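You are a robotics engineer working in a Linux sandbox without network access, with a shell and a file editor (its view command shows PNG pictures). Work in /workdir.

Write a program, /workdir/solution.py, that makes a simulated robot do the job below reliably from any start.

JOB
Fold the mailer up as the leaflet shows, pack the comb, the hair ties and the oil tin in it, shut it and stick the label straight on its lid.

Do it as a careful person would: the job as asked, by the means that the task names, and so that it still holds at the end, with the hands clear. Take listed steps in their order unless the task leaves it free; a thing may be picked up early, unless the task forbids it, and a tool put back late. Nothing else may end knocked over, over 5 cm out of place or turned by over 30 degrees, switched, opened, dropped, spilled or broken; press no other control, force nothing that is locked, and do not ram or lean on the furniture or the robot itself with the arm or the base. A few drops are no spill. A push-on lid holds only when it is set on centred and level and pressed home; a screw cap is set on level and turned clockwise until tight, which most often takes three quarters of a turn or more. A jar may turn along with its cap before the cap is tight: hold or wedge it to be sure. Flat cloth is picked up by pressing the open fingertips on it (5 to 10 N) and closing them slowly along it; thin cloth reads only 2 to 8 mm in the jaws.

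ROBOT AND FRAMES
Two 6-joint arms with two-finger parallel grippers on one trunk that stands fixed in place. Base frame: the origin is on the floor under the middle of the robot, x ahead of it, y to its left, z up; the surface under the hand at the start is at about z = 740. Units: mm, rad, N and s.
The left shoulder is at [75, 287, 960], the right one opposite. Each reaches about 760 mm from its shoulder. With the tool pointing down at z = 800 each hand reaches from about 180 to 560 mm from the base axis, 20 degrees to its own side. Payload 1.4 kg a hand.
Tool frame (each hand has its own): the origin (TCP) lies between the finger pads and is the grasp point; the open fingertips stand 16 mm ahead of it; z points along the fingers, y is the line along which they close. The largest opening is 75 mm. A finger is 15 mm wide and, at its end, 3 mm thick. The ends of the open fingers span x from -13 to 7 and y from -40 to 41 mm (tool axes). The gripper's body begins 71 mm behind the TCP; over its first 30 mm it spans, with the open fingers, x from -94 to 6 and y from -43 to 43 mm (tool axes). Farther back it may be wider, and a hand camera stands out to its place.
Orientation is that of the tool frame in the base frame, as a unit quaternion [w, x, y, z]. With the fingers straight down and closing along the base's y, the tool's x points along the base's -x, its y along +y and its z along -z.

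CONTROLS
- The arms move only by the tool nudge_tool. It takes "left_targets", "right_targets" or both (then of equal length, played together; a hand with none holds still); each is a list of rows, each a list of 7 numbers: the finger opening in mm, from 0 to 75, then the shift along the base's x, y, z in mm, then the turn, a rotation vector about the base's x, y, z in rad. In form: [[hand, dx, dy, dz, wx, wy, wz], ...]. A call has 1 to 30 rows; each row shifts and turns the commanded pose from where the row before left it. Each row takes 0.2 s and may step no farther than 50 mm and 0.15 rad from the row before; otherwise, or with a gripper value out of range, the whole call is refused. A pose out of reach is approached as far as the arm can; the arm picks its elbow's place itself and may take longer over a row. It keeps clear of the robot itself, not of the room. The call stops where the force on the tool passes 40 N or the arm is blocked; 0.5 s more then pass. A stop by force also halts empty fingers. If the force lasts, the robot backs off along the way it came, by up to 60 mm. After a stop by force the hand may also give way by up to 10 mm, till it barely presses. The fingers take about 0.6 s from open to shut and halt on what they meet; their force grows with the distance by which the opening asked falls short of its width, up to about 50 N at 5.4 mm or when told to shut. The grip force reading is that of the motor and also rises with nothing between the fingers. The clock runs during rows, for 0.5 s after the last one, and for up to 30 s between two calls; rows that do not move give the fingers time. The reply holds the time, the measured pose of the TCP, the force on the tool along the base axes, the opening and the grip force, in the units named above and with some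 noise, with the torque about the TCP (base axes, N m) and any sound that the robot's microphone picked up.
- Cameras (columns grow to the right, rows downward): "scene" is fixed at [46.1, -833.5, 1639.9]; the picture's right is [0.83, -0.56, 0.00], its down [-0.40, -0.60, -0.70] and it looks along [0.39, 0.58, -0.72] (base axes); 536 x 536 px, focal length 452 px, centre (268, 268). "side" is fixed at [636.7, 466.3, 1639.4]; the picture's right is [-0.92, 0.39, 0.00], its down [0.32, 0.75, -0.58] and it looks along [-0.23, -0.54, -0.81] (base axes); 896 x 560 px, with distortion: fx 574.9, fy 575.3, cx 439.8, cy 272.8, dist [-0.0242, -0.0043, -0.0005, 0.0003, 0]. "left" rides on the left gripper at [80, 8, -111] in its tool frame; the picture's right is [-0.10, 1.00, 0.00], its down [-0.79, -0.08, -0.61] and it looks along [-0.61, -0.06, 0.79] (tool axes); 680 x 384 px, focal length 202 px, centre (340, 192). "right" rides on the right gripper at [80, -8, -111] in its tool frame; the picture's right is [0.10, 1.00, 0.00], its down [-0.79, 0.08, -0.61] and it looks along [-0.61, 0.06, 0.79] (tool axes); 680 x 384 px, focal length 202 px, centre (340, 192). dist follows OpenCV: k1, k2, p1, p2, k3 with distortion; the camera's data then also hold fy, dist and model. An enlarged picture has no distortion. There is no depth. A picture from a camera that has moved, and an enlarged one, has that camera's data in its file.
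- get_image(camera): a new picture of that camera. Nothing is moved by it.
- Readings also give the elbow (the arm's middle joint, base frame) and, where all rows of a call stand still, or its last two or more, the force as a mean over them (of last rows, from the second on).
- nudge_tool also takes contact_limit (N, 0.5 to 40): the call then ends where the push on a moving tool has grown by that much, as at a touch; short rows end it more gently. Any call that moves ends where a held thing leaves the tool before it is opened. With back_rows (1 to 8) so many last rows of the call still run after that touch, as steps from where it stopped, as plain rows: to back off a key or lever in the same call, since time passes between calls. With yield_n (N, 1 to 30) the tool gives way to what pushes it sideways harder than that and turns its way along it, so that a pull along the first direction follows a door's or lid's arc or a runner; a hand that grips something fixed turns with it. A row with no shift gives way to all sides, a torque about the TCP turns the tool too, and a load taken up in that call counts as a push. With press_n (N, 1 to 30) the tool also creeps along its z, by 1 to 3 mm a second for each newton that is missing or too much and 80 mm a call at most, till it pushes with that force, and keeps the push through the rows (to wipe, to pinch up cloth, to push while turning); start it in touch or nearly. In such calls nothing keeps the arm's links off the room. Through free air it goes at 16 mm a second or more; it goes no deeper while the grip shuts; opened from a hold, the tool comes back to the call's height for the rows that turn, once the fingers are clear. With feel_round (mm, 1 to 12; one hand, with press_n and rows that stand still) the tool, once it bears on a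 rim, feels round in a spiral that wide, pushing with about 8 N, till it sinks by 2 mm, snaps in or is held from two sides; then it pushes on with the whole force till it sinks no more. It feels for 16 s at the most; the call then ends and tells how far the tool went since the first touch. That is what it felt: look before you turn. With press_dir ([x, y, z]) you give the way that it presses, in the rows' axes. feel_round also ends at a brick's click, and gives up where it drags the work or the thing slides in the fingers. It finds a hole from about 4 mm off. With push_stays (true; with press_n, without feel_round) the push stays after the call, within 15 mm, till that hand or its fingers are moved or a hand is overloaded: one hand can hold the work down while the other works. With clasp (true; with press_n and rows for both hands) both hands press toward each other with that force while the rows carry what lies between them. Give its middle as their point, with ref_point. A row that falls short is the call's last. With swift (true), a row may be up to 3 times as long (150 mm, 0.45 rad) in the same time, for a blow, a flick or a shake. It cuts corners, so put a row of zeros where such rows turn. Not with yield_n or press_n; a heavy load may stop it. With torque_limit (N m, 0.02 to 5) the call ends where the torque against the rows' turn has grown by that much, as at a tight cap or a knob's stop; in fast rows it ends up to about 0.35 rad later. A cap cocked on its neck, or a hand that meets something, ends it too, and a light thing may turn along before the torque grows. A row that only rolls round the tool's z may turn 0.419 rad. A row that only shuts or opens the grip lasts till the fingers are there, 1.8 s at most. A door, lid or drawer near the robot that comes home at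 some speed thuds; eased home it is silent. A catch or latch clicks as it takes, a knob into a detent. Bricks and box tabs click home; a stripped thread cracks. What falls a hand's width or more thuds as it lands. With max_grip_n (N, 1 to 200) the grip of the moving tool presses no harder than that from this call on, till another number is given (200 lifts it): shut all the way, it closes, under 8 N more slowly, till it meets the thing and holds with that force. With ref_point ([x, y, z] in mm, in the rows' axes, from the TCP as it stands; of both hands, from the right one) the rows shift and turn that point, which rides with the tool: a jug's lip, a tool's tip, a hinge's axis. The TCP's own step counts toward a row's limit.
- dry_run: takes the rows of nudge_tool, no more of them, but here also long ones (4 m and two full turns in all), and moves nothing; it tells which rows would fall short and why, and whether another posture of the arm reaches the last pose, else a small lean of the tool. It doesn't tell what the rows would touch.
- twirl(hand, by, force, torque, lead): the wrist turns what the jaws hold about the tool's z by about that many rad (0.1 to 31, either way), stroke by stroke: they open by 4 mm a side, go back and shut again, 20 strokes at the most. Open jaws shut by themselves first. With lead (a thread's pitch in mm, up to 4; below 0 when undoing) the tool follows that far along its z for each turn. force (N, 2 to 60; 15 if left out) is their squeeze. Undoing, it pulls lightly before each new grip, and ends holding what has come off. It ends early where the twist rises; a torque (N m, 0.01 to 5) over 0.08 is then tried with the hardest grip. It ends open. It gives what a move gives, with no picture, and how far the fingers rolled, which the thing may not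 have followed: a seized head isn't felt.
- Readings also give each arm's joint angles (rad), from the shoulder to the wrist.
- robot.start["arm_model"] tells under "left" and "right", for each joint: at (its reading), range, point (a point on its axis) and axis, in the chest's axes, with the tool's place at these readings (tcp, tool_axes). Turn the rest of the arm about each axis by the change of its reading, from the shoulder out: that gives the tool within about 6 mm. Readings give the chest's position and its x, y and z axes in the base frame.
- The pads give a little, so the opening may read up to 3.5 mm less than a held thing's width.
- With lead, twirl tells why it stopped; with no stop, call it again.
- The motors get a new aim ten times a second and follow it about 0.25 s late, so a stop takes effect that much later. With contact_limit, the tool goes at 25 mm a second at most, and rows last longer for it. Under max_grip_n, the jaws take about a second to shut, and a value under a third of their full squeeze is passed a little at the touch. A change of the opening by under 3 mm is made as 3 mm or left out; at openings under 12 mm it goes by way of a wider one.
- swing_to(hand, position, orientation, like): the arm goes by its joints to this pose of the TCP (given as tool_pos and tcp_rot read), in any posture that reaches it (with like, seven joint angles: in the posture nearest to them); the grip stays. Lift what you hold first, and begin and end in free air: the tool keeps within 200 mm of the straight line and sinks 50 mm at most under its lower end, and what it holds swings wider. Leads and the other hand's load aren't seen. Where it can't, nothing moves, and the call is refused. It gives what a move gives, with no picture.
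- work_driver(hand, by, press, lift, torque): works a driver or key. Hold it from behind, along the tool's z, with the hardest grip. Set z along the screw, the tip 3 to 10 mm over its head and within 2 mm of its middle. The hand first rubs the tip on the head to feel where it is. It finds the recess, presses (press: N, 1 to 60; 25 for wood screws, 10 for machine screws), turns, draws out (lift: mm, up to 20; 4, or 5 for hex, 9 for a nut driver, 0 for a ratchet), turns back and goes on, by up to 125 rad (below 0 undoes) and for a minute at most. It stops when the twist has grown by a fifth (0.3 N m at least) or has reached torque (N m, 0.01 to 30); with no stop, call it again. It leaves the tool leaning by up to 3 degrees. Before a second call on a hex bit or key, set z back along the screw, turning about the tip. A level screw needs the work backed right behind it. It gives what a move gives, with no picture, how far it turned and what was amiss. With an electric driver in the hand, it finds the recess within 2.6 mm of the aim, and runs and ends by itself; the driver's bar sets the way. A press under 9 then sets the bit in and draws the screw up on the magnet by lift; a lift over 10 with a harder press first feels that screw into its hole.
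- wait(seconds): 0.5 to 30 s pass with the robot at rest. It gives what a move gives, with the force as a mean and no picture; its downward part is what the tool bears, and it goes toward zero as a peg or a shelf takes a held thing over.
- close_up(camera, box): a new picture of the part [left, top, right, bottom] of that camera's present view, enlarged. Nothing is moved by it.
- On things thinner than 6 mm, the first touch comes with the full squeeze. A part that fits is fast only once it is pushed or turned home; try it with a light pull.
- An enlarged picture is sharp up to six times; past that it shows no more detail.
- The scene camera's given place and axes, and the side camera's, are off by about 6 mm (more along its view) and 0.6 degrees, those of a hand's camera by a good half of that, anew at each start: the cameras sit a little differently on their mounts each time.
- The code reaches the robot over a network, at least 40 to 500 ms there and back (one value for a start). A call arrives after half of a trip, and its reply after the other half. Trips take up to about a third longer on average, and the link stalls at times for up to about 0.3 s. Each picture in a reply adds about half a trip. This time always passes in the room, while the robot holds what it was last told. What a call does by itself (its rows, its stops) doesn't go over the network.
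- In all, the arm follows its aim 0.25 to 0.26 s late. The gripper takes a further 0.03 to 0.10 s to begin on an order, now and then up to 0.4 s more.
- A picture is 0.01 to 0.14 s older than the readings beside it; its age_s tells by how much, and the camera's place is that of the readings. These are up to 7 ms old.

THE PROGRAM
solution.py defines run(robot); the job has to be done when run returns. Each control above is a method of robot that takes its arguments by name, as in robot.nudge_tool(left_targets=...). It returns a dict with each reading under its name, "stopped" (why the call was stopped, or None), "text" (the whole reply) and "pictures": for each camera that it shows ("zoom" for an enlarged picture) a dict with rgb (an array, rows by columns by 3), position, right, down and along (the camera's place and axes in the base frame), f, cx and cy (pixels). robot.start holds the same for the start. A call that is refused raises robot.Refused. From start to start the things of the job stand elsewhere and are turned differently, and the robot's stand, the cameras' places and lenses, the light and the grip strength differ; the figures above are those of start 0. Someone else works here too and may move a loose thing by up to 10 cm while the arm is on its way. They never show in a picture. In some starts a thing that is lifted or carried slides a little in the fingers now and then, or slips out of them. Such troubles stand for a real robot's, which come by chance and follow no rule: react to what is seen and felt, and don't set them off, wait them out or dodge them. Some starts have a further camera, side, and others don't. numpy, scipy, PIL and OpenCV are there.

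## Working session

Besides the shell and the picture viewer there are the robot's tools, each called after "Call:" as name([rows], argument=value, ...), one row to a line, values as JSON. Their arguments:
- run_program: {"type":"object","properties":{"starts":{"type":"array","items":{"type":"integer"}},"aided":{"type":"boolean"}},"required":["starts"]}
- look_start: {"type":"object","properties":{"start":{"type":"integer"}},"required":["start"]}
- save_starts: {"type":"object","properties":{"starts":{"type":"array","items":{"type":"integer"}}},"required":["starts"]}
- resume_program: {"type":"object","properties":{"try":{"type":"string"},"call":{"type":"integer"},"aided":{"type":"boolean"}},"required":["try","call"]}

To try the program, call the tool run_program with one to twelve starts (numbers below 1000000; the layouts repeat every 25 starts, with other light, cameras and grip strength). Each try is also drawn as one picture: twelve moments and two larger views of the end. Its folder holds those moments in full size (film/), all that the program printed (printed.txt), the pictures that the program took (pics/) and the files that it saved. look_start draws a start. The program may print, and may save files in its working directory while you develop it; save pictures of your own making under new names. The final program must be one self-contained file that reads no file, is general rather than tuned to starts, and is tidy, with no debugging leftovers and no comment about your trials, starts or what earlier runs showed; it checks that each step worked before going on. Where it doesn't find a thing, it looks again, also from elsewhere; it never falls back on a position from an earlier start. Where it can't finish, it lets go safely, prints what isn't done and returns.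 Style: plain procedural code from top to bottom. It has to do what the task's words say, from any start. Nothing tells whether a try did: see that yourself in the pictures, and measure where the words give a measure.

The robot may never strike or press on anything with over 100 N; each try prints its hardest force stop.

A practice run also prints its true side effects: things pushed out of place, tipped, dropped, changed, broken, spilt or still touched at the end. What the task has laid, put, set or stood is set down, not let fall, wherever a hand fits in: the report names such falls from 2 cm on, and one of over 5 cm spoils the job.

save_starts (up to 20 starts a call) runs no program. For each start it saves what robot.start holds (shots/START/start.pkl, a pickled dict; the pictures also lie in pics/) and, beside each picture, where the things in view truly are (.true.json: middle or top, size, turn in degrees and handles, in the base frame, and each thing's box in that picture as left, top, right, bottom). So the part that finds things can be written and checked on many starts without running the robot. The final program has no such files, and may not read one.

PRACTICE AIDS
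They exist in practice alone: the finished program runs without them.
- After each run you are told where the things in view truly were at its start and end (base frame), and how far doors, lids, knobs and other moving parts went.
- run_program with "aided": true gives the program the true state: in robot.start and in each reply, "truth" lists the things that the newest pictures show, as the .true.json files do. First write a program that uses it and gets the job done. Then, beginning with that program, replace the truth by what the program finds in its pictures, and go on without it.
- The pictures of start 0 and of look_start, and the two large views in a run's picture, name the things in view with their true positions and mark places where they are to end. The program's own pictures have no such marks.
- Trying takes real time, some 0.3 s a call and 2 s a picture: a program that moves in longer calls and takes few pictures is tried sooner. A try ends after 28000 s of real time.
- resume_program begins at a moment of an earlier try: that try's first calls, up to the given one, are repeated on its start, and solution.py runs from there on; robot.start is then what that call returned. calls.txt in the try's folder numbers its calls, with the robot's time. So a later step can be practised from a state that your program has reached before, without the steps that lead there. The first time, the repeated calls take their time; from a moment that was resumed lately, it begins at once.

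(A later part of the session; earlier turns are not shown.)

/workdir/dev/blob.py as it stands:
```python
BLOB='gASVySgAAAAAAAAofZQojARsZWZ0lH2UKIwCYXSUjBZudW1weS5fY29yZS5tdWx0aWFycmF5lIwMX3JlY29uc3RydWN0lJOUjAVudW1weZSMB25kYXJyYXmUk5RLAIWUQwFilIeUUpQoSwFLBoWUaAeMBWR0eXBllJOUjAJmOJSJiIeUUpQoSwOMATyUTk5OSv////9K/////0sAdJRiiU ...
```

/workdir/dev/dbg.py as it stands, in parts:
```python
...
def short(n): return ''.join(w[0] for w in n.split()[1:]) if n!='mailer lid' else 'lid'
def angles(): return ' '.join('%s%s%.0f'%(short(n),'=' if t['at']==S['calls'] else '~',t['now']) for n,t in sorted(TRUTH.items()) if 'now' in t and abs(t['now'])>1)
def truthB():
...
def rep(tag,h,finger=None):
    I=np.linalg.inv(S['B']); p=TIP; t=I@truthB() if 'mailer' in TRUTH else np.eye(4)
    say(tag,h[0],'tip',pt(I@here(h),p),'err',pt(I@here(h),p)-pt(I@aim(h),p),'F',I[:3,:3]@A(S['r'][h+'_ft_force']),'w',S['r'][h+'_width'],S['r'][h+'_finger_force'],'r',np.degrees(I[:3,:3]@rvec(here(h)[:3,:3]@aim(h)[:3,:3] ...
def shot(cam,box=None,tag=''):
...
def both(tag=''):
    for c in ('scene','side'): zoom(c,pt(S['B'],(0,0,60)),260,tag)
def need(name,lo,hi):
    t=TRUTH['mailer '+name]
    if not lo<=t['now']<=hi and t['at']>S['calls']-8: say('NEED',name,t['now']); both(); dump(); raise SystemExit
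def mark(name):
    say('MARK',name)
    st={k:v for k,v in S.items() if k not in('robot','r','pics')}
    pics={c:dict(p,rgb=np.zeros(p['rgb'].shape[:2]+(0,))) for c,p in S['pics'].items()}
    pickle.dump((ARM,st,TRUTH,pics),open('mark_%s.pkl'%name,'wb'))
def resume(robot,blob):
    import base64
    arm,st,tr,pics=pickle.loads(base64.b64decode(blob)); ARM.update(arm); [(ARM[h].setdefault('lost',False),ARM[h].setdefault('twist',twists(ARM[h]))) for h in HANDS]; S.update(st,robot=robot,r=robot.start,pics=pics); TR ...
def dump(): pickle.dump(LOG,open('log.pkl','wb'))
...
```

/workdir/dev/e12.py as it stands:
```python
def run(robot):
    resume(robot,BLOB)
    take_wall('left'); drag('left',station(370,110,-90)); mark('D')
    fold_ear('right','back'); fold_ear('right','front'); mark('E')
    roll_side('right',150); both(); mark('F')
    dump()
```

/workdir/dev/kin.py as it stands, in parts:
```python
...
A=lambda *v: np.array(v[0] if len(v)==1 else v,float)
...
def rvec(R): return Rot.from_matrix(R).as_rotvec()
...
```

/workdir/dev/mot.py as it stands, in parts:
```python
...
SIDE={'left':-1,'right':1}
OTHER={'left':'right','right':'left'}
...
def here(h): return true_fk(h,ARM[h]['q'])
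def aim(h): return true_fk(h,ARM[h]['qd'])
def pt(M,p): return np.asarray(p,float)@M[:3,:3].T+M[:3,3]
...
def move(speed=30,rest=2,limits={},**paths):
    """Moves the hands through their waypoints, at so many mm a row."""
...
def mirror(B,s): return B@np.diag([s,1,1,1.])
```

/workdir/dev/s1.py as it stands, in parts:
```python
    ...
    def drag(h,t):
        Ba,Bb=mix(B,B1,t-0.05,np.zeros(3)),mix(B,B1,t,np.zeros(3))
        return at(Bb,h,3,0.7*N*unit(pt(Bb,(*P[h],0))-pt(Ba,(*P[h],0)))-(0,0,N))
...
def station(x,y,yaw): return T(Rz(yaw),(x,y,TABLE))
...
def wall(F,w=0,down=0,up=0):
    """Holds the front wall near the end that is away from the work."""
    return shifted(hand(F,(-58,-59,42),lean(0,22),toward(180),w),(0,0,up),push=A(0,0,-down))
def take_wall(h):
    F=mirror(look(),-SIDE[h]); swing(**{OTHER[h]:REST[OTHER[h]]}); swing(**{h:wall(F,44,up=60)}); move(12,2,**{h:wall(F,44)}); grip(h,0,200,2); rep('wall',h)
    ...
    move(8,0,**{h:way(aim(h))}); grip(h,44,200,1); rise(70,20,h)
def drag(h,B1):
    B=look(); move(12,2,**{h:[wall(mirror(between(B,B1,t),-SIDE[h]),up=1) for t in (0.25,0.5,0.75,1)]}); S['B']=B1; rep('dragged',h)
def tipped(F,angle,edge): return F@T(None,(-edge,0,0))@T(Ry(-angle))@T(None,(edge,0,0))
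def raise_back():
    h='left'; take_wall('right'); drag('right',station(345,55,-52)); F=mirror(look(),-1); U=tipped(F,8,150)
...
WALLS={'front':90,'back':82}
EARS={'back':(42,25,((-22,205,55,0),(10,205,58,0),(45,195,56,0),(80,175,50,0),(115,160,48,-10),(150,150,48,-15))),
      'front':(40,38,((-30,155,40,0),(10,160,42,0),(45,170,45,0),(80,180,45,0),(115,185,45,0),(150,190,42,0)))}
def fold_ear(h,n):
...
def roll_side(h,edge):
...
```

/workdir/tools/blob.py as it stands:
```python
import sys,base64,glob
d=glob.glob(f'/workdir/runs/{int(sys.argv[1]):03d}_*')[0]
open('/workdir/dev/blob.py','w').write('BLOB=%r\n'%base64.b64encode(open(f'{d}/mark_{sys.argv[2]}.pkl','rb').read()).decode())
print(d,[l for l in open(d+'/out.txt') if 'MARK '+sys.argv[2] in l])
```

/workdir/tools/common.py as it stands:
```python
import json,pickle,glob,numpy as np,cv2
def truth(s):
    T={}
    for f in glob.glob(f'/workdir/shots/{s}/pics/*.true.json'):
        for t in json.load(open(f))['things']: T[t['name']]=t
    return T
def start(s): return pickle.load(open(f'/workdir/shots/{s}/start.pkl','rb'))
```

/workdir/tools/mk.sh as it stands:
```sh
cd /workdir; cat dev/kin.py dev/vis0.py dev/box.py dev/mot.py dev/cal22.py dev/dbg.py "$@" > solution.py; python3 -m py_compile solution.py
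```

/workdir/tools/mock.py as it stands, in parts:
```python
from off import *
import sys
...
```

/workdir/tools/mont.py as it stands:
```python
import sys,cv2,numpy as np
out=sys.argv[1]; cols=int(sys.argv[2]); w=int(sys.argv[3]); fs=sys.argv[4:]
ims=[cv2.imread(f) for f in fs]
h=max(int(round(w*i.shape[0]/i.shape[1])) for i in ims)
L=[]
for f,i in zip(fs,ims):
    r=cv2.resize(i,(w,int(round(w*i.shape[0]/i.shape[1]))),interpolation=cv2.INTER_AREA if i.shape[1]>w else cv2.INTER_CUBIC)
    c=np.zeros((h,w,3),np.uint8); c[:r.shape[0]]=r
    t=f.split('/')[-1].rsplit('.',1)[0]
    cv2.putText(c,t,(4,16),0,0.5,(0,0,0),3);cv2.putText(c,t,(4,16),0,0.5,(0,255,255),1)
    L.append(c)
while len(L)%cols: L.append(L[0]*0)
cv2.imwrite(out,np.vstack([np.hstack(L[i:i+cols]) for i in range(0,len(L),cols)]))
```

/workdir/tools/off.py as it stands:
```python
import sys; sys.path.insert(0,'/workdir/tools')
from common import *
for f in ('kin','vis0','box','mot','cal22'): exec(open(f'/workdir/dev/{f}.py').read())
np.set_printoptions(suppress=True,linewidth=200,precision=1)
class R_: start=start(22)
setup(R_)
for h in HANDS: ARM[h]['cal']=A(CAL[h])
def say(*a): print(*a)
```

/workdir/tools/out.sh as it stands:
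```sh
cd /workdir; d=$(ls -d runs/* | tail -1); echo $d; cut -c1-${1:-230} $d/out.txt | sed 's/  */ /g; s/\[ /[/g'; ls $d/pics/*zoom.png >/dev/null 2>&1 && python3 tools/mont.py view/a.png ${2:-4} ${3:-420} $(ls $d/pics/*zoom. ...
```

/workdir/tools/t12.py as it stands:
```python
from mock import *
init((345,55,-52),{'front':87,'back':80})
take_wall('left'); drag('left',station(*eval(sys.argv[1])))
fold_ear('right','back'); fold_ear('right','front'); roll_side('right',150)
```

```bash
cd /workdir/tools; sed -i "s/^from off import \*/exec(open('\/workdir\/tools\/off.py').read())/" mock.py; python3 t12.py 370,110,-90;  python3 t12.py 345,110,-90
```

```text
wall         l [ 51.  13. 136.   9.  88.  -5.] j(17, 'l', 4) plat 20 arm 233 link 53
dragged      l [ 24.  13. 134.  23.  69. -68.] j(36, 'l', 3) plat 27 arm 251 link -23
at           r [ 19.  72.  48.  70.  35. -58.] j(7, 'r', 4) plat 166 arm 151 link -25
back 45      r [ 21.  49.  93.  31.  34. -50.] j(22, 'r', 4) plat 223 arm 144 link -25
back 90      r [ 32.  34. 121. -11.  56. -43.] j(34, 'r', 5) plat 173 arm 84 link 10
back 120     r [ 38.  34. 122. -18.  69. -34.] j(53, 'r', 3) plat 161 arm 53 link 27
back 143     r [ 41.  36. 120. -19.  76. -32.] j(53, 'r', 3) plat 155 arm 37 link 30
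held         r [ 41.  36. 120. -19.  76. -32.] j(99,) plat 999 arm 999 link 999
off          r [ 25.  32. 120.   1.  47. -51.] j(45, 'r', 5) plat 158 arm 45 link 21
at           r [ 50.  16. 146. -18.  81. -40.] j(28, 'r', 3) plat 41 arm 85 link 44
front 45     r [ 36.  24. 135. -12.  61. -46.] j(30, 'r', 3) plat 59 arm 89 link 48
front 90     r [ 35.  31. 119.   3.  54. -42.] j(43, 'r', 3) plat 124 arm 75 link 43
front 120    r [ 36.  34. 113.   8.  53. -39.] j(51, 'r', 5) plat 150 arm 53 link 35
front 143    r [ 39.  36. 109.  13.  54. -37.] j(51, 'r', 5) plat 144 arm 36 link 33
held         r [ 39.  36. 109.  13.  54. -37.] j(99,) plat 999 arm 999 link 999
off          r [ 31.  24. 126.   4.  54. -47.] j(49, 'r', 3) plat 142 arm 45 link 35
tipped       l [ 18.  10. 137.  24.  62. -73.] j(38, 'l', 3) plat 105 arm 117 link 51
under        r [  7.  36. 132.  -9.  43.  14.] j(39, 'r', 5) plat 77 arm 143 link -12
down         r [  7.  36. 132.  -9.  43.  14.] j(39, 'l', 3) plat 104 arm 238 link 49
curl 20 25   r [ 10.  28. 132.  -3.  44.  18.] j(41, 'r', 5) plat 77 arm 211 link 12
curl 35 45   r [ 20.  19. 128.   6.  56.  26.] j(43, 'r', 3) plat 77 arm 166 link 51
curl 50 60   r [ 32.  19. 115.  23.  77.  34.] j(48, 'r', 3) plat 87 arm 116 link 72
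curl 65 70   r [42. 29. 96. 44. 96. 43.] j(44, 'r', 4) plat 102 arm 67 link 60
curl 78 85   r [ 46.  36.  86.  50. 100.  47.] j(38, 'r', 4) plat 99 arm 36 link 51
curl 86 105  r [ 47.  41.  85.  47. 101.  49.] j(38, 'r', 4) plat 82 arm 32 link 43
curl 88 122  r [ 47.  43.  86.  45. 101.  49.] j(42, 'r', 4) plat 73 arm 29 link 40
curl 89 140  r [ 47.  45.  86.  42. 101.  49.] j(44, 'r', 4) plat 68 arm 27 link 38
curl 90 160  r [ 47.  45.  88.  40. 101.  49.] j(46, 'r', 4) plat 65 arm 29 link 35
curl 90 180  r [ 46.  44.  91.  37. 101.  48.] j(49, 'r', 4) plat 64 arm 39 link 33
light        r [ 46.  44.  91.  37. 101.  48.] j(51, 'r', 4) plat 64 arm 45 link 33
down 4       r [ 46.  44.  91.  37. 101.  48.] j(51, 'r', 4) plat 64 arm 45 link 33
down 8       r [ 46.  44.  91.  37. 101.  48.] j(51, 'r', 4) plat 64 arm 45 link 33
down 12      r [ 46.  44.  91.  37. 101.  48.] j(51, 'r', 4) plat 64 arm 45 link 33
squeezed     r [ 46.  44.  91.  37. 101.  48.] j(51, 'r', 4) plat 64 arm 45 link 33
off          r [ 46.  36.  84.  54. 101.  48.] j(34, 'r', 4) plat 64 arm 42 link 33
wall         l [ 51.  13. 136.   9.  88.  -5.] j(17, 'l', 4) plat 20 arm 233 link 53
dragged      l [ 27.   9. 140.  21.  70. -65.] j(33, 'l', 3) plat 25 arm 250 link -1
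at           r [ 20.  65.  64.  61.  35. -56.] j(9, 'r', 4) plat 170 arm 130 link -19
back 45      r [ 22.  45. 101.  24.  35. -48.] j(30, 'r', 5) plat 201 arm 144 link -14
back 90      r [ 35.  31. 127. -15.  57. -41.] j(34, 'r', 5) plat 149 arm 84 link 10
back 120     r [ 41.  32. 127. -21.  71. -32.] j(47, 'r', 3) plat 143 arm 53 link 27
back 143     r [ 44.  34. 125. -22.  77. -30.] j(48, 'r', 3) plat 138 arm 37 link 30
held         r [ 44.  34. 125. -22.  77. -30.] j(99,) plat 999 arm 999 link 999
off          r [ 27.  29. 126.  -3.  48. -49.] j(46, 'r', 5) plat 140 arm 45 link 22
at           r [ 54.  14. 149. -20.  84. -37.] j(25, 'r', 3) plat 18 arm 83 link 40
front 45     r [ 39.  21. 140. -15.  63. -43.] j(26, 'r', 3) plat 35 arm 89 link 48
front 90     r [ 37.  28. 125.  -1.  55. -40.] j(38, 'r', 3) plat 100 arm 75 link 44
front 120    r [ 39.  31. 119.   4.  54. -36.] j(52, 'r', 3) plat 125 arm 53 link 38
front 143    r [ 41.  33. 115.   9.  55. -34.] j(52, 'r', 5) plat 119 arm 36 link 35
held         r [ 41.  33. 115.   9.  55. -34.] j(99,) plat 999 arm 999 link 999
off          r [ 33.  21. 132.   0.  55. -45.] j(43, 'r', 3) plat 117 arm 45 link 38
tipped       l [ 20.   5. 142.  22.  62. -71.] j(33, 'l', 3) plat 80 arm 117 link 51
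under        r [  8.  33. 139. -14.  43.  15.] j(36, 'r', 3) plat 52 arm 136 link -4
down         r [  8.  33. 139. -14.  43.  15.] j(33, 'l', 3) plat 79 arm 238 link 49
curl 20 25   r [ 11.  24. 139.  -7.  45.  19.] j(36, 'r', 3) plat 52 arm 211 link 16
curl 35 45   r [ 21.  15. 134.   3.  57.  28.] j(37, 'r', 3) plat 52 arm 166 link 54
curl 50 60   r [ 34.  15. 121.  21.  78.  37.] j(42, 'r', 3) plat 67 arm 116 link 72
curl 65 70   r [ 44.  25. 101.  43.  97.  46.] j(45, 'r', 4) plat 86 arm 67 link 61
curl 78 85   r [ 48.  33.  92.  49. 101.  50.] j(39, 'r', 4) plat 83 arm 36 link 53
curl 86 105  r [ 49.  37.  91.  46. 101.  51.] j(40, 'r', 4) plat 63 arm 30 link 45
curl 88 122  r [ 50.  40.  91.  43. 101.  51.] j(43, 'r', 4) plat 52 arm 25 link 42
curl 89 140  r [ 50.  42.  92.  40. 101.  52.] j(46, 'r', 4) plat 44 arm 23 link 40
curl 90 160  r [ 49.  42.  94.  38. 101.  51.] j(48, 'r', 4) plat 40 arm 25 link 37
curl 90 180  r [ 49.  41.  97.  35. 101.  50.] j(51, 'r', 4) plat 39 arm 36 link 33
light        r [ 49.  41.  97.  35. 101.  50.] j(53, 'r', 4) plat 39 arm 41 link 33
down 4       r [ 49.  41.  97.  35. 101.  50.] j(53, 'r', 4) plat 39 arm 41 link 33
down 8       r [ 49.  41.  97.  35. 101.  50.] j(53, 'r', 4) plat 39 arm 41 link 33
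down 12      r [ 49.  41.  97.  35. 101.  50.] j(53, 'r', 4) plat 39 arm 41 link 33
squeezed     r [ 49.  41.  97.  35. 101.  50.] j(53, 'r', 4) plat 39 arm 41 link 33
off          r [ 48.  32.  89.  52. 101.  50.] j(36, 'r', 4) plat 39 arm 38 link 33
```

```bash
cd /workdir/tools; python3 t12.py 355,150,-90 | cut -c1-100;  python3 t12.py 355,150,-80 | cut -c1-100
```

```text
wall         l [ 51.  13. 136.   9.  88.  -5.] j(17, 'l', 4) plat 20 arm 233 link 53
dragged      l [ 17.   9. 140.  25.  69. -76.] j(32, 'l', 3) plat 24 arm 250 link -4
at           r [ 24.  70.  53.  61.  35. -50.] j(7, 'r', 4) plat 163 arm 174 link 10
back 45      r [ 27.  49.  95.  21.  36. -40.] j(31, 'r', 5) plat 211 arm 144 link 9
back 90      r [ 39.  36. 119. -13.  60. -37.] j(36, 'r', 5) plat 159 arm 84 link 10
back 120     r [ 44.  37. 118. -17.  73. -30.] j(56, 'r', 3) plat 151 arm 53 link 27
back 143     r [ 47.  39. 115. -18.  80. -28.] j(57, 'r', 3) plat 146 arm 37 link 30
held         r [ 47.  39. 115. -18.  80. -28.] j(99,) plat 999 arm 999 link 999
off          r [ 32.  33. 119.  -4.  50. -44.] j(48, 'r', 5) plat 148 arm 45 link 22
at           r [ 57.  20. 140. -16.  85. -35.] j(34, 'r', 3) plat 27 arm 66 link 41
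front 45     r [ 43.  26. 132. -14.  65. -39.] j(35, 'r', 3) plat 45 arm 89 link 48
front 90     r [ 41.  33. 117.   0.  57. -36.] j(46, 'r', 3) plat 110 arm 75 link 44
front 120    r [ 42.  36. 110.   6.  56. -33.] j(54, 'r', 5) plat 135 arm 53 link 41
front 143    r [ 44.  38. 105.  11.  57. -31.] j(54, 'r', 5) plat 129 arm 36 link 37
held         r [ 44.  38. 105.  11.  57. -31.] j(99,) plat 999 arm 999 link 999
off          r [ 38.  26. 124.   0.  57. -40.] j(51, 'r', 3) plat 127 arm 45 link 41
tipped       l [ 10.   7. 141.  28.  61. -83.] j(34, 'l', 3) plat 90 arm 117 link 51
under        r [ 15.  35. 136. -19.  47.  24.] j(39, 'r', 3) plat 62 arm 137 link 13
down         r [ 15.  35. 136. -19.  47.  24.] j(34, 'l', 3) plat 89 arm 238 link 49
curl 20 25   r [ 18.  27. 135. -12.  48.  27.] j(39, 'r', 3) plat 62 arm 211 link 38
curl 35 45   r [ 27.  20. 129.   1.  60.  34.] j(40, 'r', 3) plat 62 arm 166 link 78
curl 50 60   r [ 38.  21. 113.  22.  80.  40.] j(48, 'r', 3) plat 75 arm 116 link 72
curl 65 70   r [47. 33. 89. 47. 97. 48.] j(41, 'r', 4) plat 92 arm 67 link 62
curl 78 85   r [ 50.  41.  78.  55. 101.  52.] j(33, 'r', 4) plat 89 arm 36 link 54
curl 86 105  r [ 52.  46.  76.  52. 101.  53.] j(34, 'r', 4) plat 71 arm 32 link 46
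curl 88 122  r [ 52.  48.  77.  50. 101.  54.] j(37, 'r', 4) plat 61 arm 32 link 43
curl 89 140  r [ 52.  49.  77.  48. 102.  54.] j(39, 'r', 4) plat 54 arm 29 link 41
curl 90 160  r [ 52.  50.  80.  45. 101.  53.] j(41, 'r', 4) plat 50 arm 31 link 39
curl 90 180  r [ 51.  49.  83.  42. 101.  53.] j(44, 'r', 4) plat 49 arm 41 link 33
light        r [ 51.  49.  83.  42. 101.  53.] j(46, 'r', 4) plat 49 arm 47 link 33
down 4       r [ 51.  49.  83.  42. 101.  53.] j(46, 'r', 4) plat 49 arm 47 link 33
down 8       r [ 51.  49.  83.  42. 101.  53.] j(46, 'r', 4) plat 49 arm 47 link 33
down 12      r [ 51.  49.  83.  42. 101.  53.] j(46, 'r', 4) plat 49 arm 47 link 33
squeezed     r [ 51.  49.  83.  42. 101.  53.] j(46, 'r', 4) plat 49 arm 47 link 33
off          r [ 51.  41.  75.  58. 101.  53.] j(30, 'r', 4) plat 49 arm 43 link 33
wall         l [ 51.  13. 136.   9.  88.  -5.] j(17, 'l', 4) plat 20 arm 233 link 53
dragged      l [ 21.   6. 144.  19.  71. -61.] j(30, 'l', 3) plat 24 arm 253 link 3
IK short right 35.2471787986523 [478.  26. 771.] [ 25.  94.   4.  86.  36. -64.]
```

```bash
cd /workdir; sed -i "s/'back':(42,25,((-22,205,55,0),(10,205,58,0)/'back':(42,25,((-22,200,55,0),(10,203,58,0)/" dev/s1.py; sed -i "s/station(370,110,-90)/station(358,150,-94)/" dev/e12.py; cd tools; python3 t12.py 358,150,-94 | cut -c1-100 | head -12; cd ..; tools/mk.sh dev/blob.py dev/s1.py dev/e12.py
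```

```text
wall         l [ 51.  13. 136.   9.  88.  -5.] j(17, 'l', 4) plat 20 arm 233 link 53
dragged      l [ 16.  11. 138.  28.  68. -81.] j(32, 'l', 3) plat 25 arm 251 link -9
at           r [ 23.  58.  78.  36.  36. -41.] j(15, 'r', 4) plat 116 arm 176 link 6
back 45      r [ 27.  45. 102.  12.  37. -34.] j(32, 'r', 5) plat 201 arm 143 link 8
back 90      r [ 40.  35. 122. -17.  64. -33.] j(37, 'r', 5) plat 153 arm 84 link 11
back 120     r [ 46.  36. 120. -19.  77. -26.] j(53, 'r', 3) plat 144 arm 52 link 27
back 143     r [ 48.  38. 116. -19.  83. -24.] j(56, 'r', 3) plat 141 arm 36 link 30
held         r [ 48.  38. 116. -19.  83. -24.] j(99,) plat 999 arm 999 link 999
off          r [ 33.  31. 123. -10.  54. -38.] j(52, 'r', 3) plat 142 arm 45 link 22
at           r [ 60.  20. 139. -16.  90. -30.] j(35, 'r', 3) plat 23 arm 40 link 45
front 45     r [ 45.  25. 134. -17.  69. -34.] j(36, 'r', 3) plat 40 arm 89 link 49
front 90     r [ 42.  32. 119.  -4.  60. -31.] j(44, 'r', 3) plat 102 arm 75 link 44
```

Call:
resume_program(try="044_start22", call=111, aided=true)

```text
start 22: the program ran to its end; ended at 411 s after 45 calls; force stops 0; side effects: kit box front is still touched; picture: runs/046_start22/film.png
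truly, at the start (base frame, mm): mailer middle [313.0, -4.0, 741.0], turned -68.0 degrees; comb middle [619.0, 320.0, 748.0], turned 14.0 degrees; mailer inside top [317.0, -2.0, 743.0], turned -68.0 degrees; hair ties middle [435.0, 397.0, 748.0], turned 43.0 degrees; oil tin middle [360.0, 240.0, 749.0], turned -49.0 degrees; label middle [412.0, -304.0, 815.0], turned -96.0 degrees; mailer front wall middle [228.0, -37.0, 741.0], turned to 0.0 degrees (shut 90.0, open 0.0); mailer left inner wall middle [239.0, 184.0, 741.0], turned to 0.0 degrees (shut 90.0, open 0.0); mailer left back ear middle [352.0, 142.0, 741.0], turned to 0.0 degrees (shut 90.0, open 0.0); mailer left wall top middle [252.0, 152.0, 741.0], turned to 0.0 degrees (shut 90.0, open 0.0); mailer right front ear middle [274.0, -149.0, 741.0], turned to -0.0 degrees (shut 90.0, open 0.0); mailer left outer wall middle [265.0, 118.0, 741.0], turned to -0.0 degrees (shut 90.0, open 0.0); mailer left front ear middle [185.0, 76.0, 741.0], turned to -0.0 degrees (shut 90.0, open 0.0); mailer right outer wall middle [362.0, -125.0, 741.0], turned to -0.0 degrees (shut 90.0, open 0.0); mailer left lid wing middle [442.0, 167.0, 741.0], turned to 0.0 degrees (shut 90.0, open 0.0); mailer back wall middle [399.0, 30.0, 741.0], turned to -0.0 degrees (shut 90.0, open 0.0)
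truly, at the end (base frame, mm): mailer middle [355.0, 152.0, 742.0], turned -96.0 degrees; comb middle [494.0, 479.0, 748.0], turned 19.0 degrees; mailer inside top [359.0, 152.0, 743.0], turned -96.0 degrees; hair ties middle [332.0, 512.0, 748.0], turned 29.0 degrees; oil tin middle [222.0, 462.0, 749.0], turned -8.0 degrees; label middle [412.0, -304.0, 815.0], turned -96.0 degrees; mailer left front ear middle [305.0, 279.0, 773.0], turned to -9.9 degrees (shut 90.0, open 0.0); mailer front wall middle [296.0, 158.0, 774.0], turned to 89.8 degrees (shut 90.0, open 0.0); mailer right front ear middle [313.0, 68.0, 773.0], turned to 104.8 degrees (shut 90.0, open 0.0); mailer left outer wall middle [369.0, 282.0, 742.0], turned to 0.9 degrees (shut 90.0, open 0.0); mailer right inner wall middle [342.0, 27.0, 750.0], turned to 13.5 degrees (shut 90.0, open 0.0); mailer right lid wing middle [452.0, 46.0, 858.0], turned to 67.8 degrees (shut 90.0, open 0.0); mailer right outer wall middle [342.0, 22.0, 742.0], turned to -0.8 degrees (shut 90.0, open 0.0); mailer left wall top middle [373.0, 318.0, 742.0], turned to 1.2 degrees (shut 90.0, open 0.0); mailer right back ear middle [415.0, 24.0, 770.0], turned to 6.8 degrees (shut 90.0, open 0.0); mailer right wall top middle [339.0, -7.0, 743.0], turned to 156.9 degrees (shut 90.0, open 0.0)
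truly, parts that move: mailer front wall turns from 90 (shut) to 0 (open) degrees: 0 at the start, 0 to 93.7 on the way, 89.8 at the end; mailer left inner wall turns from 90 (shut) to 0 (open) degrees: 0 at the start, 0 to 1.6 on the way, 1.6 at the end; mailer left back ear turns from 90 (shut) to 0 (open) degrees: 0 at the start, -5.5 to 0 on the way, -5.5 at the end; mailer left wall top turns from 90 (shut) to 0 (open) degrees: 0 at the start, 0 to 2.2 on the way, 1.2 at the end; mailer right front ear turns from 90 (shut) to 0 (open) degrees: -0 at the start, -10 to 161.8 on the way, 104.8 at the end; mailer left outer wall turns from 90 (shut) to 0 (open) degrees: -0 at the start, -0 to 5.4 on the way, 0.9 at the end; mailer left front ear turns from 90 (shut) to 0 (open) degrees: -0 at the start, -10 to -0 on the way, -9.9 at the end; mailer right outer wall turns from 90 (shut) to 0 (open) degrees: -0 at the start, -6.5 to 25.9 on the way, -0.8 at the end
```

```bash
cd /workdir; tools/out.sh 260 4 420
```

```text
runs/046_start22
114/313 wall l tip [-56.1 -58.5 40.9] err [1.9 0.5 -1.1] F [0.5 0.4 4.9] w 2.5 56.9 r [0.1 0.2 0.2] B [0. 4. 0.] bw=82 fw=89 lbe=-5 lfe=-10 llw=9 rbe~-5 rfe=-10 rlw~1
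115/318 dragged l tip [-57.1 -55.2 43.9] err [0.9 3.8 0.9] F [0.1 -2.1 0.3] w 2.5 57.1 r [0.5 0.1 0.5] B [-2. 7. -0.] bw=80 fw=88 lbe=-5 lfe=-10 llw=9 rbe~-5 rfe=-10 rlw~1
115/318 MARK D
117/324 at r tip [133.3 82.7 23. ] err [0.7 1.1 -0.5] F [-0.3 3.5 -1.2] w 0.0 41.7 r [0.1 -0.4 -0. ] B [0. -0. 0.] bw=80 fw=88 lbe~-5 lfe=-10 llw~9 rbe=-5 rfe~-10 rlw=1
118/327 back 45 r tip [128.3 37.7 30.5] err [0.7 1.9 0.5] F [0.3 4.6 -0.9] w 0.0 41.8 r [-0.1 -0.3 0. ] B [-1. -14. -1.] bw~80 fw=92 lbe~-5 lfe=-10 llw~9 rbe=13 rfe=-10 rlw=1
119/330 back 90 r tip [105. 37.2 37.3] err [6. 16.4 5.2] F [3.7 4.3 0.6] w 0.0 41.5 r [1.3 -0.2 -2.3] B [-5. -18. 0.] bw=96 fw=93 lbe~-5 lfe=-10 llw~9 rbe=14 rfe=-10 rlw=72
120/331 back 120 r tip [88.3 47.8 39.8] err [10.8 23.4 8.2] F [9.4 -0. 3.3] w 0.0 41.9 r [2.5 0.3 -3.7] B [-14. -17. 2.] bw=95 fw=93 lbe~-5 lfe=-10 llw~9 rbe=21 rfe=-10 rlw=107
121/333 back 143 r tip [78.9 63.2 40.2] err [15. 29. 9.9] F [11.1 -1.9 3.6] w 0.0 41.6 r [2.8 0.3 -5.2] B [-23. -15. 5.] bw=92 fw=94 lbe~-5 lfe=-10 llw~9 rbe=19 rfe=-10 rlw=116
122/341 held r tip [78.2 64.2 40.5] err [14.4 30. 10.2] F [10. -1. 3.7] w 0.0 41.9 r [3. 0.3 -5.4] B [-24. -15. 5.] bw=92 fw=94 lbe~-5 lfe=-10 llw~9 rbe=19 rfe=-10 rlw=116
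123/344 off r tip [133. 28.1 48.9] err [-1.7 4.9 2.2] F [-1.9 2.1 -1.9] w 0.0 42.0 r [0.8 -0.1 -0.5] B [-13. -20. 0.] bw~92 fw=94 lbe~-5 lfe=-10 llw~9 rbe=13 rfe=-10 rlw=68
125/350 at r tip [128.6 -81.4 40.1] err [0.8 1.1 0.5] F [2. -2.1 0.9] w 0.0 42.0 r [-0.2 -0.1 -0.3] B [2. 2. 0.] bw=83 fw=93 lbe=-5 lfe=-10 llw~9 rbe~13 rfe=-10 rlw~68
126/353 front 45 r tip [128.8 -36.3 37.2] err [2.6 -2.8 -2.4] F [1.7 -2.6 1.7] w 0.0 42.0 r [-0.8 -0.6 -0.1] B [3. 17. 2.] bw=81 fw=91 lbe~-5 lfe=-10 llw~9 rbe=10 rfe=11 rlw~68
127/355 front 90 r tip [107.4 -22.1 33.4] err [8.3 -3.1 -6.1] F [5.3 -2.9 0.5] w 0.0 41.3 r [-0.9 -1.9 -0.6] B [-3. 27. 2.] bw~81 fw=89 lbe~-5 lfe=-10 llw~9 rbe=10 rfe=58 rlw=68
128/356 front 120 r tip [97.7 -29.7 27.9] err [19.2 -7.3 -11.6] F [8.8 -2.5 1.8] w 0.0 41.4 r [-2.5 -4. -0.9] B [-4. 26. 2.] bw=79 fw=89 lbe~-5 lfe=-10 llw~9 rbe=10 rfe=88 rlw~68
129/358 front 143 r tip [93.2 -34. 27.3] err [27.7 -2.2 -12.2] F [10. 0.4 2.6] w 0.0 41.5 r [-2.1 -5.3 -2.1] B [-6. 24. 2.] bw=78 fw=90 lbe~-5 lfe=-10 llw~9 rbe=10 rfe=137 rlw~68
130/366 held r tip [71.8 -38.8 33.6] err [6.3 -7. -6. ] F [3.4 -1.4 0.2] w 0.0 41.6 r [-1.5 -2.4 -0.3] B [3. 11. 0.] bw=77 fw=91 lbe~-5 lfe=-10 llw~9 rbe=10 rfe=162 rlw~68
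131/369 off r tip [131.9 -18.9 56.7] err [-2.3 2.7 2.3] F [-2.4 1.5 -1.4] w 0.0 41.7 r [0.3 0.2 -0.3] B [7. 12. 0.] bw~77 fw=92 lbe~-5 lfe=-10 llw~9 low=2 rbe=10 rfe=95 rlw=68
131/369 MARK E
132/370 tipped l tip [-67.3 -54.8 53.2] err [-3.1 4.2 -0.4] F [0. -0.5 -1.9] w 2.5 57.0 r [0.1 1.8 0.4] B [-6. 7. 0.] bw=77 fw=89 lbe~-5 lfe=-10 llw~9 low=5 lwt=2 rbe=10 rfe=95 rlw~68
134/376 under r tip [222.7 -12.7 19.7] err [-1.3 1.1 1.2] F [-0.1 -0.7 1.9] w 12.1 0.1 r [-0.3 0.3 0.1] B [-5. 6. 0.] bw=77 fw=89 lbe=-5 lfe=-10 liw~2 llw~9 low=5 lwt=2 rbe=10 rfe~95 rlw~68 row=-1
135/378 down r tip [223.6 -11.1 18. ] err [-0.4 2.7 -0.4] F [0.8 -0.6 1.8] w 11.9 0.1 r [-0. -0.1 -0.3] B [-3. 3. -1.] bw=77 fw=90 lbe=-6 lfe=-10 liw~2 llw~9 low=3 lwt=1 rbe=10 rfe~95 riw=7 rlw~68 row=4 rwt=7
136/380 curl 20 25 r tip [211.3 -11.7 53.1] err [3.2 2.2 -4.1] F [1.5 -1. -3.1] w 11.9 0.0 r [-0.5 -0.9 -0.5] B [-3. 3. 0.] bw=60 fw=91 lbe~-6 lfe=-10 liw~2 llw~9 low=3 lwt=1 rbe=13 rfe=95 riw=14 rlw~68 row=8 rwt=21
137/383 curl 35 45 r tip [175.9 -15.8 85.2] err [3.7 -1.7 -6. ] F [2.5 0.8 -3.7] w 11.9 0.1 r [-0. -1.2 0.4] B [-3. 3. -1.] bw=50 fw=92 lbe~-6 lfe=-10 liw~2 llw~9 low=3 lwt=1 rbe=22 rfe=95 riw=13 rlw~68 row=16 rwt=50
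138/386 curl 50 60 r tip [149.2 -20.7 93.4] err [11.1 -7.1 -9.4] F [4.1 -1.6 -0.7] w 25.7 0.0 r [-0.7 -2.9 2.2] B [-2. -0. -2.] bw=42 fw=92 lbe~-6 lfe=-10 liw~2 llw~9 low=3 lwt=1 rbe=32 rfe=95 riw=11 rlw~68 row=26 rwt=69
139/388 curl 65 70 r tip [121.2 -12.2 100.4] err [0.9 2.1 -3.4] F [4.9 -1.4 -0.2] w 60.3 0.7 r [0. -0.4 0.2] B [-3. 2. -1.] bw~42 fw=90 lbe~-6 lfe=-10 liw~2 llw~9 low=2 lwt=1 rbe=27 rfe=95 riw=7 rlw=68 row=20 rwt=66
140/390 curl 78 85 r tip [104.2 -12.1 86.2] err [6.8 3. -3.3] F [5.1 -2.2 0.2] w 72.5 0.4 r [0.2 -1.6 -0.1] B [-3. 2. -1.] bw~42 fw=90 lbe~-6 lfe=-10 liw~2 llw~9 low=2 lwt=1 rbe=23 rfe=95 riw=10 rlw=68 row=15 rwt=82
141/392 curl 86 105 r tip [96. -14.2 60.8] err [12.3 0.8 -3.6] F [4.7 -3.1 2.2] w 72.5 0.5 r [-0.5 -2.5 -0.2] B [-3. 2. -1.] bw~42 fw=90 lbe~-6 lfe=-10 liw~2 llw~9 lwt=1 rbe=16 rfe=95 riw=9 rlw=68 row=9 rwt=102
142/394 curl 88 122 r tip [96. -15.9 43.8] err [14.9 -0.8 -3.3] F [0.2 0.9 2.8] w 65.5 0.2 r [-0.5 -3.3 0.1] B [-3. 2. -1.] bw~42 fw=90 lbe~-6 lfe=-10 liw~2 llw~9 lwt=1 rbe=14 rfe=95 riw=8 rlw=68 row=7 rwt=119
143/395 curl 89 140 r tip [93.7 -15.7 29.6] err [14.8 -0.7 -2.5] F [-0.1 -1.2 2.9] w 44.8 0.0 r [-0.1 -3.3 -0.2] B [-3. 2. -1.] bw=56 fw=90 lbe~-6 lfe=-10 liw~2 llw~9 lwt=1 rbe=8 rfe=95 riw=11 rlw~68 row=6 rwt=140
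143/395 MARK Lr
144/397 curl 90 160 r tip [99. -14.6 20.8] err [15.4 0.4 0.6] F [-0.5 -1.3 4.7] w 26.3 1.4 r [-0.2 -3.5 0.4] B [-3. 2. -1.] bw=57 fw=90 lbe~-6 lfe=-10 liw~2 llw~9 lwt=1 rbe=6 rfe=97 riw=10 rlw~68 rwt=152
145/398 curl 90 180 r tip [100.4 -13.5 26.3] err [6.4 1.6 11.5] F [-5.1 2.1 4.7] w 16.7 28.5 r [0.8 -1.9 1. ] B [-3. 2. -1.] bw=57 fw=90 lbe~-6 lfe=-10 liw~2 llw~9 low=2 lwt=1 rbe=7 rfe=90 riw=6 rlw~68 row=-6 rwt=155
146/399 light r tip [99.4 -13.9 26.4] err [5.4 1.2 11.7] F [-2.3 0.8 2.3] w 17.5 9.3 r [0.4 -1.4 0.8] B [-3. 2. -1.] bw=57 fw=90 lbe~-6 lfe=-10 liw~2 llw~9 low=2 lwt=1 rbe=7 rfe=90 riw=6 rlw~68 row=-6 rwt=156
147/401 down 4 r tip [99.4 -13.9 25.9] err [5.4 1.2 11.2] F [-2.4 0.6 7.7] w 17.5 9.7 r [0.4 -1.3 0.9] B [-3. 2. -1.] bw=57 fw=90 lbe~-6 lfe=-10 liw~2 llw~9 low=2 lwt=1 rbe=7 rfe=91 riw=6 rlw~68 row=-5 rwt=156
148/403 down 8 r tip [99.2 -14.1 24.4] err [5.2 0.9 9.7] F [-0.6 0.7 8.3] w 18.2 8.2 r [0.3 -1.2 0.9] B [-3. 2. -1.] bw=57 fw=90 lbe~-6 lfe=-10 liw~2 llw~9 low=2 lwt=1 rbe=7 rfe=92 riw=6 rlw~68 row=-5 rwt=156
149/404 down 12 r tip [98.7 -14.1 22.9] err [4.8 0.9 8.1] F [-1.7 0.9 12.3] w 19.3 9.7 r [0.4 -1. 1.2] B [-3. 2. -1.] bw=57 fw=90 lbe~-6 lfe=-10 liw~2 llw~9 low=1 lwt=1 rbe=6 rfe=94 riw=6 rlw~68 row=-3 rwt=156
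150/406 squeezed r tip [99.2 -13.9 25.5] err [5.2 1.2 10.7] F [-2.9 -1.4 14.3] w 14.0 56.9 r [0.5 -1.1 1.4] B [-2. 2. -1.] bw=57 fw=90 lbe~-6 lfe=-10 liw~2 llw~9 low=2 lwt=1 rbe=7 rfe=90 riw=6 rlw~68 row=-6 rwt=156
154/410 off r tip [89.4 -12. 105.8] err [-4.5 3. 1.1] F [0.2 -0.5 -0.6] w 39.8 0.1 r [0.1 1. 0.6] B [-2. 2. -1.] bw~57 fw=90 lbe~-6 lfe=-10 liw~2 llw~9 lwt=1 rbe=7 rfe=106 riw=14 rlw=68 rwt=157
156/410 MARK F
```

```bash
cd /workdir; grep -E "front [0-9]|held|at r|back [0-9]" runs/041_start22/out.txt | cut -c1-220 | sed 's/  */ /g; s/\[ /[/g'; ls runs/046_start22/film
```

```text
97/280 held l tip [27.4 5. 2.2] err [-27.6 -10.9 -36.8] F [0.1 2. 5.9] w 0.0 43.7 r [1.3 7.6 -1. ] B [22. 37. -14.] fw=86 lfe=-10 llw~7 rfe=-10 rlw~1
110/313 at r tip [132.8 71.8 18.6] err [0.4 -8.4 -6.4] F [-0.1 1. -0.5] w 0.0 43.9 r [-1. -0.8 0.6] B [0. -1. 0.] fw=89 lfe=-10 llw~14 lid~8 rfe=-10 rlw=1
111/316 back 45 r tip [124.5 25.9 27.7] err [-3.1 -8.1 -0.6] F [-0.3 3.2 -1.6] w 0.0 43.7 r [-1.6 0.3 0.7] B [0. -2. 0.] fw=89 lfe=-10 llw~14 lid~8 rfe=-10 rlw=1
112/318 back 90 r tip [91.6 15.5 32.4] err [-7.4 -3.3 3. ] F [-1.1 2.2 -1. ] w 0.0 43.7 r [0. 1.5 1.2] B [0. -2. 0.] fw=89 lfe=-10 llw~14 lid~8 rfe=-10 rlw~1
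113/320 back 125 r tip [64.7 28.2 37.5] err [-9.4 4.1 8.5] F [2.5 -2. 2.1] w 0.0 43.4 r [1.8 1.9 1. ] B [0. -2. 0.] fw=89 lfe=-10 llw~14 lid~8 rfe=-10 rlw~1
114/322 back 150 r tip [52.1 44.9 38.1] err [-8.6 8.7 9.9] F [1.9 -1.6 2. ] w 0.0 44.2 r [2.6 1.5 -0. ] B [0. -2. 0.] fw=89 lfe=-10 llw~14 lid~8 rfe=-10 rlw=1
115/330 held r tip [51.1 46. 39.2] err [-9.5 9.7 11. ] F [1.3 -2. 1.5] w 0.0 43.6 r [2.8 1.6 -0.1] B [-1. -2. 0.] fw=89 lfe=-10 llw~14 lid~8 rfe=-10 rlw=1
118/339 at r tip [125.8 -84.1 38.4] err [-1.8 -1.6 -1.1] F [2.2 -1.7 1. ] w 0.0 43.2 r [-0.3 -0.1 0.2] B [0. 0. 0.] fw=89 lfe=-10 llw~14 lid~8 rfe=-10 rlw~1
119/342 front 45 r tip [125.6 -40.9 36.8] err [-0.7 -7.4 -2.8] F [0.9 -4.1 1.1] w 0.0 43.7 r [-1.2 -0. 0.6] B [-4. 6. 1.] fw=89 lfe=-10 llw~14 lid~8 rfe=27 rlw~1
120/344 front 90 r tip [95.5 -21. 38.3] err [-3.6 -2. -1.2] F [2.9 -2.6 1.5] w 0.0 43.8 r [0.5 0. 0.3] B [-5. 6. 1.] fw=89 lfe=-10 llw~14 lid~8 rfe=92 rlw~1
121/346 front 125 r tip [70.9 -28.1 38.5] err [-4.5 -4.1 -1. ] F [1.5 -1.4 1.1] w 0.0 44.0 r [-0.3 0.5 0.6] B [-4. 2. 0.] fw=89 lfe=-10 llw~14 lid~8 rfe=130 rlw~1
122/347 front 150 r tip [58.7 -45.9 37.8] err [-3.7 -10.3 -1.7] F [1.5 -2. 1.2] w 0.0 44.0 r [-1.7 0.4 1. ] B [-4. 1. 0.] fw=90 lfe=-10 llw~14 lid~8 rfe=161 rlw~1
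123/355 held r tip [58.7 -47.2 37.6] err [-3.7 -11.6 -1.9] F [2. -1.4 1.1] w 0.0 43.7 r [-2.1 0.1 1. ] B [-4. -1. 0.] fw=90 lfe=-10 llw~14 lid~8 rfe=160 rlw~1
00_301s.png
01_318s.png
02_318s.png
03_341s.png
04_341s.png
05_366s.png
06_366s.png
07_386s.png
08_386s.png
09_406s.png
10_406s.png
11_411s.png
```

View /workdir/runs/046_start22/film.png

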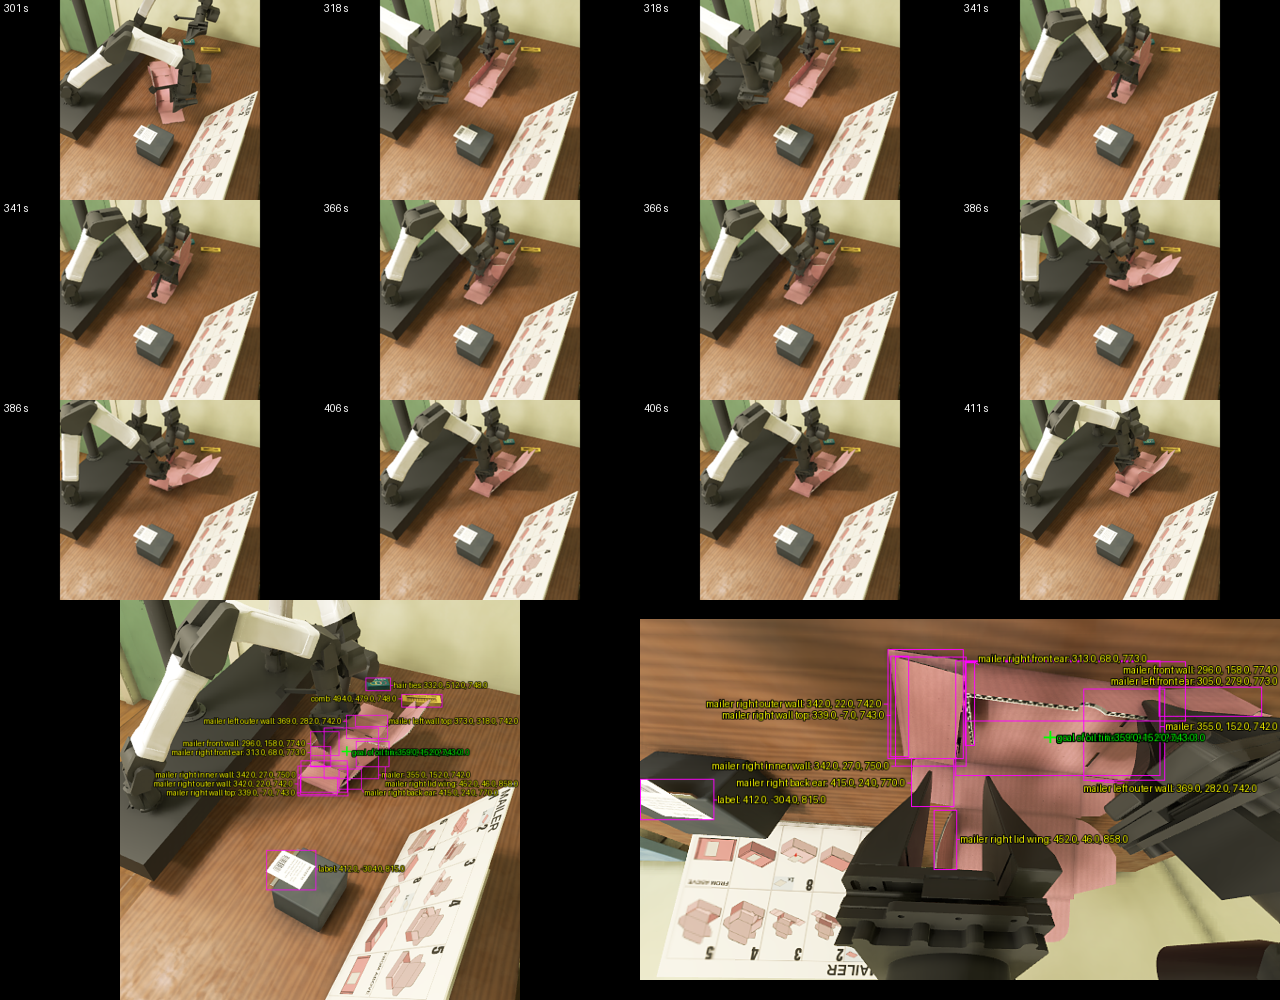

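```bash
cd /workdir; python3 - <<'E'
s=open('dev/dbg.py').read()
s=s.replace("""'%s%s%.0f'%(short(n),'=' if t['at']==S['calls'] else '~',t['now']) for n,t in sorted(TRUTH.items()) if 'now' in t and abs(t['now'])>1)""","""('%s%s%.*f'%(short(n),'=' if t['at']==S['calls'] else '~',int(abs(t['now'])<3),t['now'])) for n,t in sorted(TRUTH.items()) if 'now' in t and abs(t['now'])>(0.2 if 'outer' in n else 2) and (t['at']==S['calls'] or S.get('all')))""")
s=s.replace("""'w',S['r'][h+'_width'],S['r'][h+'_finger_force'],'r',np.degrees(I[:3,:3]@rvec(here(h)[:3,:3]@aim(h)[:3,:3].T)),'B'""","""'w',S['r'][h+'_width'],round(S['r'][h+'_finger_force']),'o',(pt(I@here(OTHER[h]),p)-pt(I@aim(OTHER[h]),p)).round().astype(int),'B'""")
s=s.replace("np.degrees(np.arctan2(t[1,0],t[0,0]))).round(),angles()","np.degrees(np.arctan2(t[1,0],t[0,0]))).round().astype(int),angles()")
s=s.replace("'tip',pt(I@here(h),p),'err',pt(I@here(h),p)-pt(I@aim(h),p),'F',I[:3,:3]@A(S['r'][h+'_ft_force'])","pt(I@here(h),p).round().astype(int),'e',(pt(I@here(h),p)-pt(I@aim(h),p)).round().astype(int),'F',(I[:3,:3]@A(S['r'][h+'_ft_force'])).round().astype(int)")
open('dev/dbg.py','w').write(s)
s=open('dev/s1.py').read()
s=s.replace("for t in (0.25,0.5,0.75,1)]}); S['B']=B1; rep('dragged',h)","for t in (0.25,0.5,0.75,1)]}); S['B']=B1\n    if down: move(8,2,**{h:wall(mirror(B1,-SIDE[h]),down=down)})\n    rep('dragged',h)").replace("def drag(h,B1):","def drag(h,B1,down=0):")
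open('dev/s1.py','w').write(s)
E
cat > dev/e12.py <<'E'
def run(robot):
    resume(robot,BLOB)
    take_wall('left'); drag('left',station(358,150,-94),14); mark('D')
    fold_ear('right','back'); need('right back ear',70,105); fold_ear('right','front'); need('right front ear',70,105); mark('E')
    roll_side('right',150); both(); mark('F')
    dump()
E
tools/mk.sh dev/blob.py dev/s1.py dev/e12.py
```

```text
(no output)
```

Call:
resume_program(try="044_start22", call=111, aided=true)

```text
start 22: the program ran to its end; ended at 347 s after 15 calls; force stops 0; side effects: kit box front is still touched; kit box right back ear is still touched; picture: runs/047_start22/film.png
truly, at the start (base frame, mm): mailer middle [313.0, -4.0, 741.0], turned -68.0 degrees; comb middle [619.0, 320.0, 748.0], turned 14.0 degrees; mailer inside top [317.0, -2.0, 743.0], turned -68.0 degrees; hair ties middle [435.0, 397.0, 748.0], turned 43.0 degrees; oil tin middle [360.0, 240.0, 749.0], turned -49.0 degrees; label middle [412.0, -304.0, 815.0], turned -96.0 degrees; mailer front wall middle [228.0, -37.0, 741.0], turned to 0.0 degrees (shut 90.0, open 0.0); mailer left inner wall middle [239.0, 184.0, 741.0], turned to 0.0 degrees (shut 90.0, open 0.0); mailer left back ear middle [352.0, 142.0, 741.0], turned to 0.0 degrees (shut 90.0, open 0.0); mailer left wall top middle [252.0, 152.0, 741.0], turned to 0.0 degrees (shut 90.0, open 0.0); mailer right front ear middle [274.0, -149.0, 741.0], turned to -0.0 degrees (shut 90.0, open 0.0); mailer left outer wall middle [265.0, 118.0, 741.0], turned to -0.0 degrees (shut 90.0, open 0.0); mailer left front ear middle [185.0, 76.0, 741.0], turned to -0.0 degrees (shut 90.0, open 0.0); mailer right outer wall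 middle [362.0, -125.0, 741.0], turned to -0.0 degrees (shut 90.0, open 0.0); mailer left lid wing middle [442.0, 167.0, 741.0], turned to 0.0 degrees (shut 90.0, open 0.0); mailer back wall middle [399.0, 30.0, 741.0], turned to -0.0 degrees (shut 90.0, open 0.0)
truly, at the end (base frame, mm): mailer middle [356.0, 151.0, 742.0], turned -95.0 degrees; comb middle [494.0, 479.0, 748.0], turned 19.0 degrees; mailer inside top [360.0, 150.0, 743.0], turned -95.0 degrees; hair ties middle [332.0, 512.0, 748.0], turned 29.0 degrees; oil tin middle [222.0, 462.0, 749.0], turned -8.0 degrees; label middle [412.0, -304.0, 815.0], turned -96.0 degrees; mailer right back ear middle [391.0, 29.0, 772.0], turned to 25.7 degrees (shut 90.0, open 0.0); mailer left front ear middle [304.0, 277.0, 773.0], turned to -10.0 degrees (shut 90.0, open 0.0); mailer front wall middle [298.0, 156.0, 774.0], turned to 91.2 degrees (shut 90.0, open 0.0); mailer right wall top middle [341.0, -15.0, 742.0], turned to 0.4 degrees (shut 90.0, open 0.0); mailer right outer wall middle [345.0, 20.0, 742.0], turned to 0.0 degrees (shut 90.0, open 0.0); mailer right inner wall middle [338.0, -51.0, 742.0], turned to 0.5 degrees (shut 90.0, open 0.0); mailer right lid wing middle [376.0, 53.0, 863.0], turned to 68.3 degrees (shut 90.0, open 0.0); mailer left outer wall middle [368.0, 281.0, 742.0], turned to 0.9 degrees (shut 90.0, open 0.0); mailer right front ear middle [283.0, 36.0, 773.0], turned to -10.0 degrees (shut 90.0, open 0.0); mailer left wall top middle [371.0, 317.0, 743.0], turned to 0.0 degrees (shut 90.0, open 0.0)
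truly, parts that move: mailer front wall turns from 90 (shut) to 0 (open) degrees: 0 at the start, 0 to 91.2 on the way, 91.2 at the end; mailer left inner wall turns from 90 (shut) to 0 (open) degrees: 0 at the start, 0 to 0 on the way, -0 at the end; mailer left back ear turns from 90 (shut) to 0 (open) degrees: 0 at the start, -5 to 0 on the way, -5 at the end; mailer left wall top turns from 90 (shut) to 0 (open) degrees: 0 at the start, 0 to 0 on the way, 0 at the end; mailer right front ear turns from 90 (shut) to 0 (open) degrees: -0 at the start, -10 to -0 on the way, -10 at the end; mailer left outer wall turns from 90 (shut) to 0 (open) degrees: -0 at the start, -0 to 0.9 on the way, 0.9 at the end; mailer left front ear turns from 90 (shut) to 0 (open) degrees: -0 at the start, -10 to -0 on the way, -10 at the end; mailer right outer wall turns from 90 (shut) to 0 (open) degrees: -0 at the start, -0.6 to 0.2 on the way, 0 at the end
```

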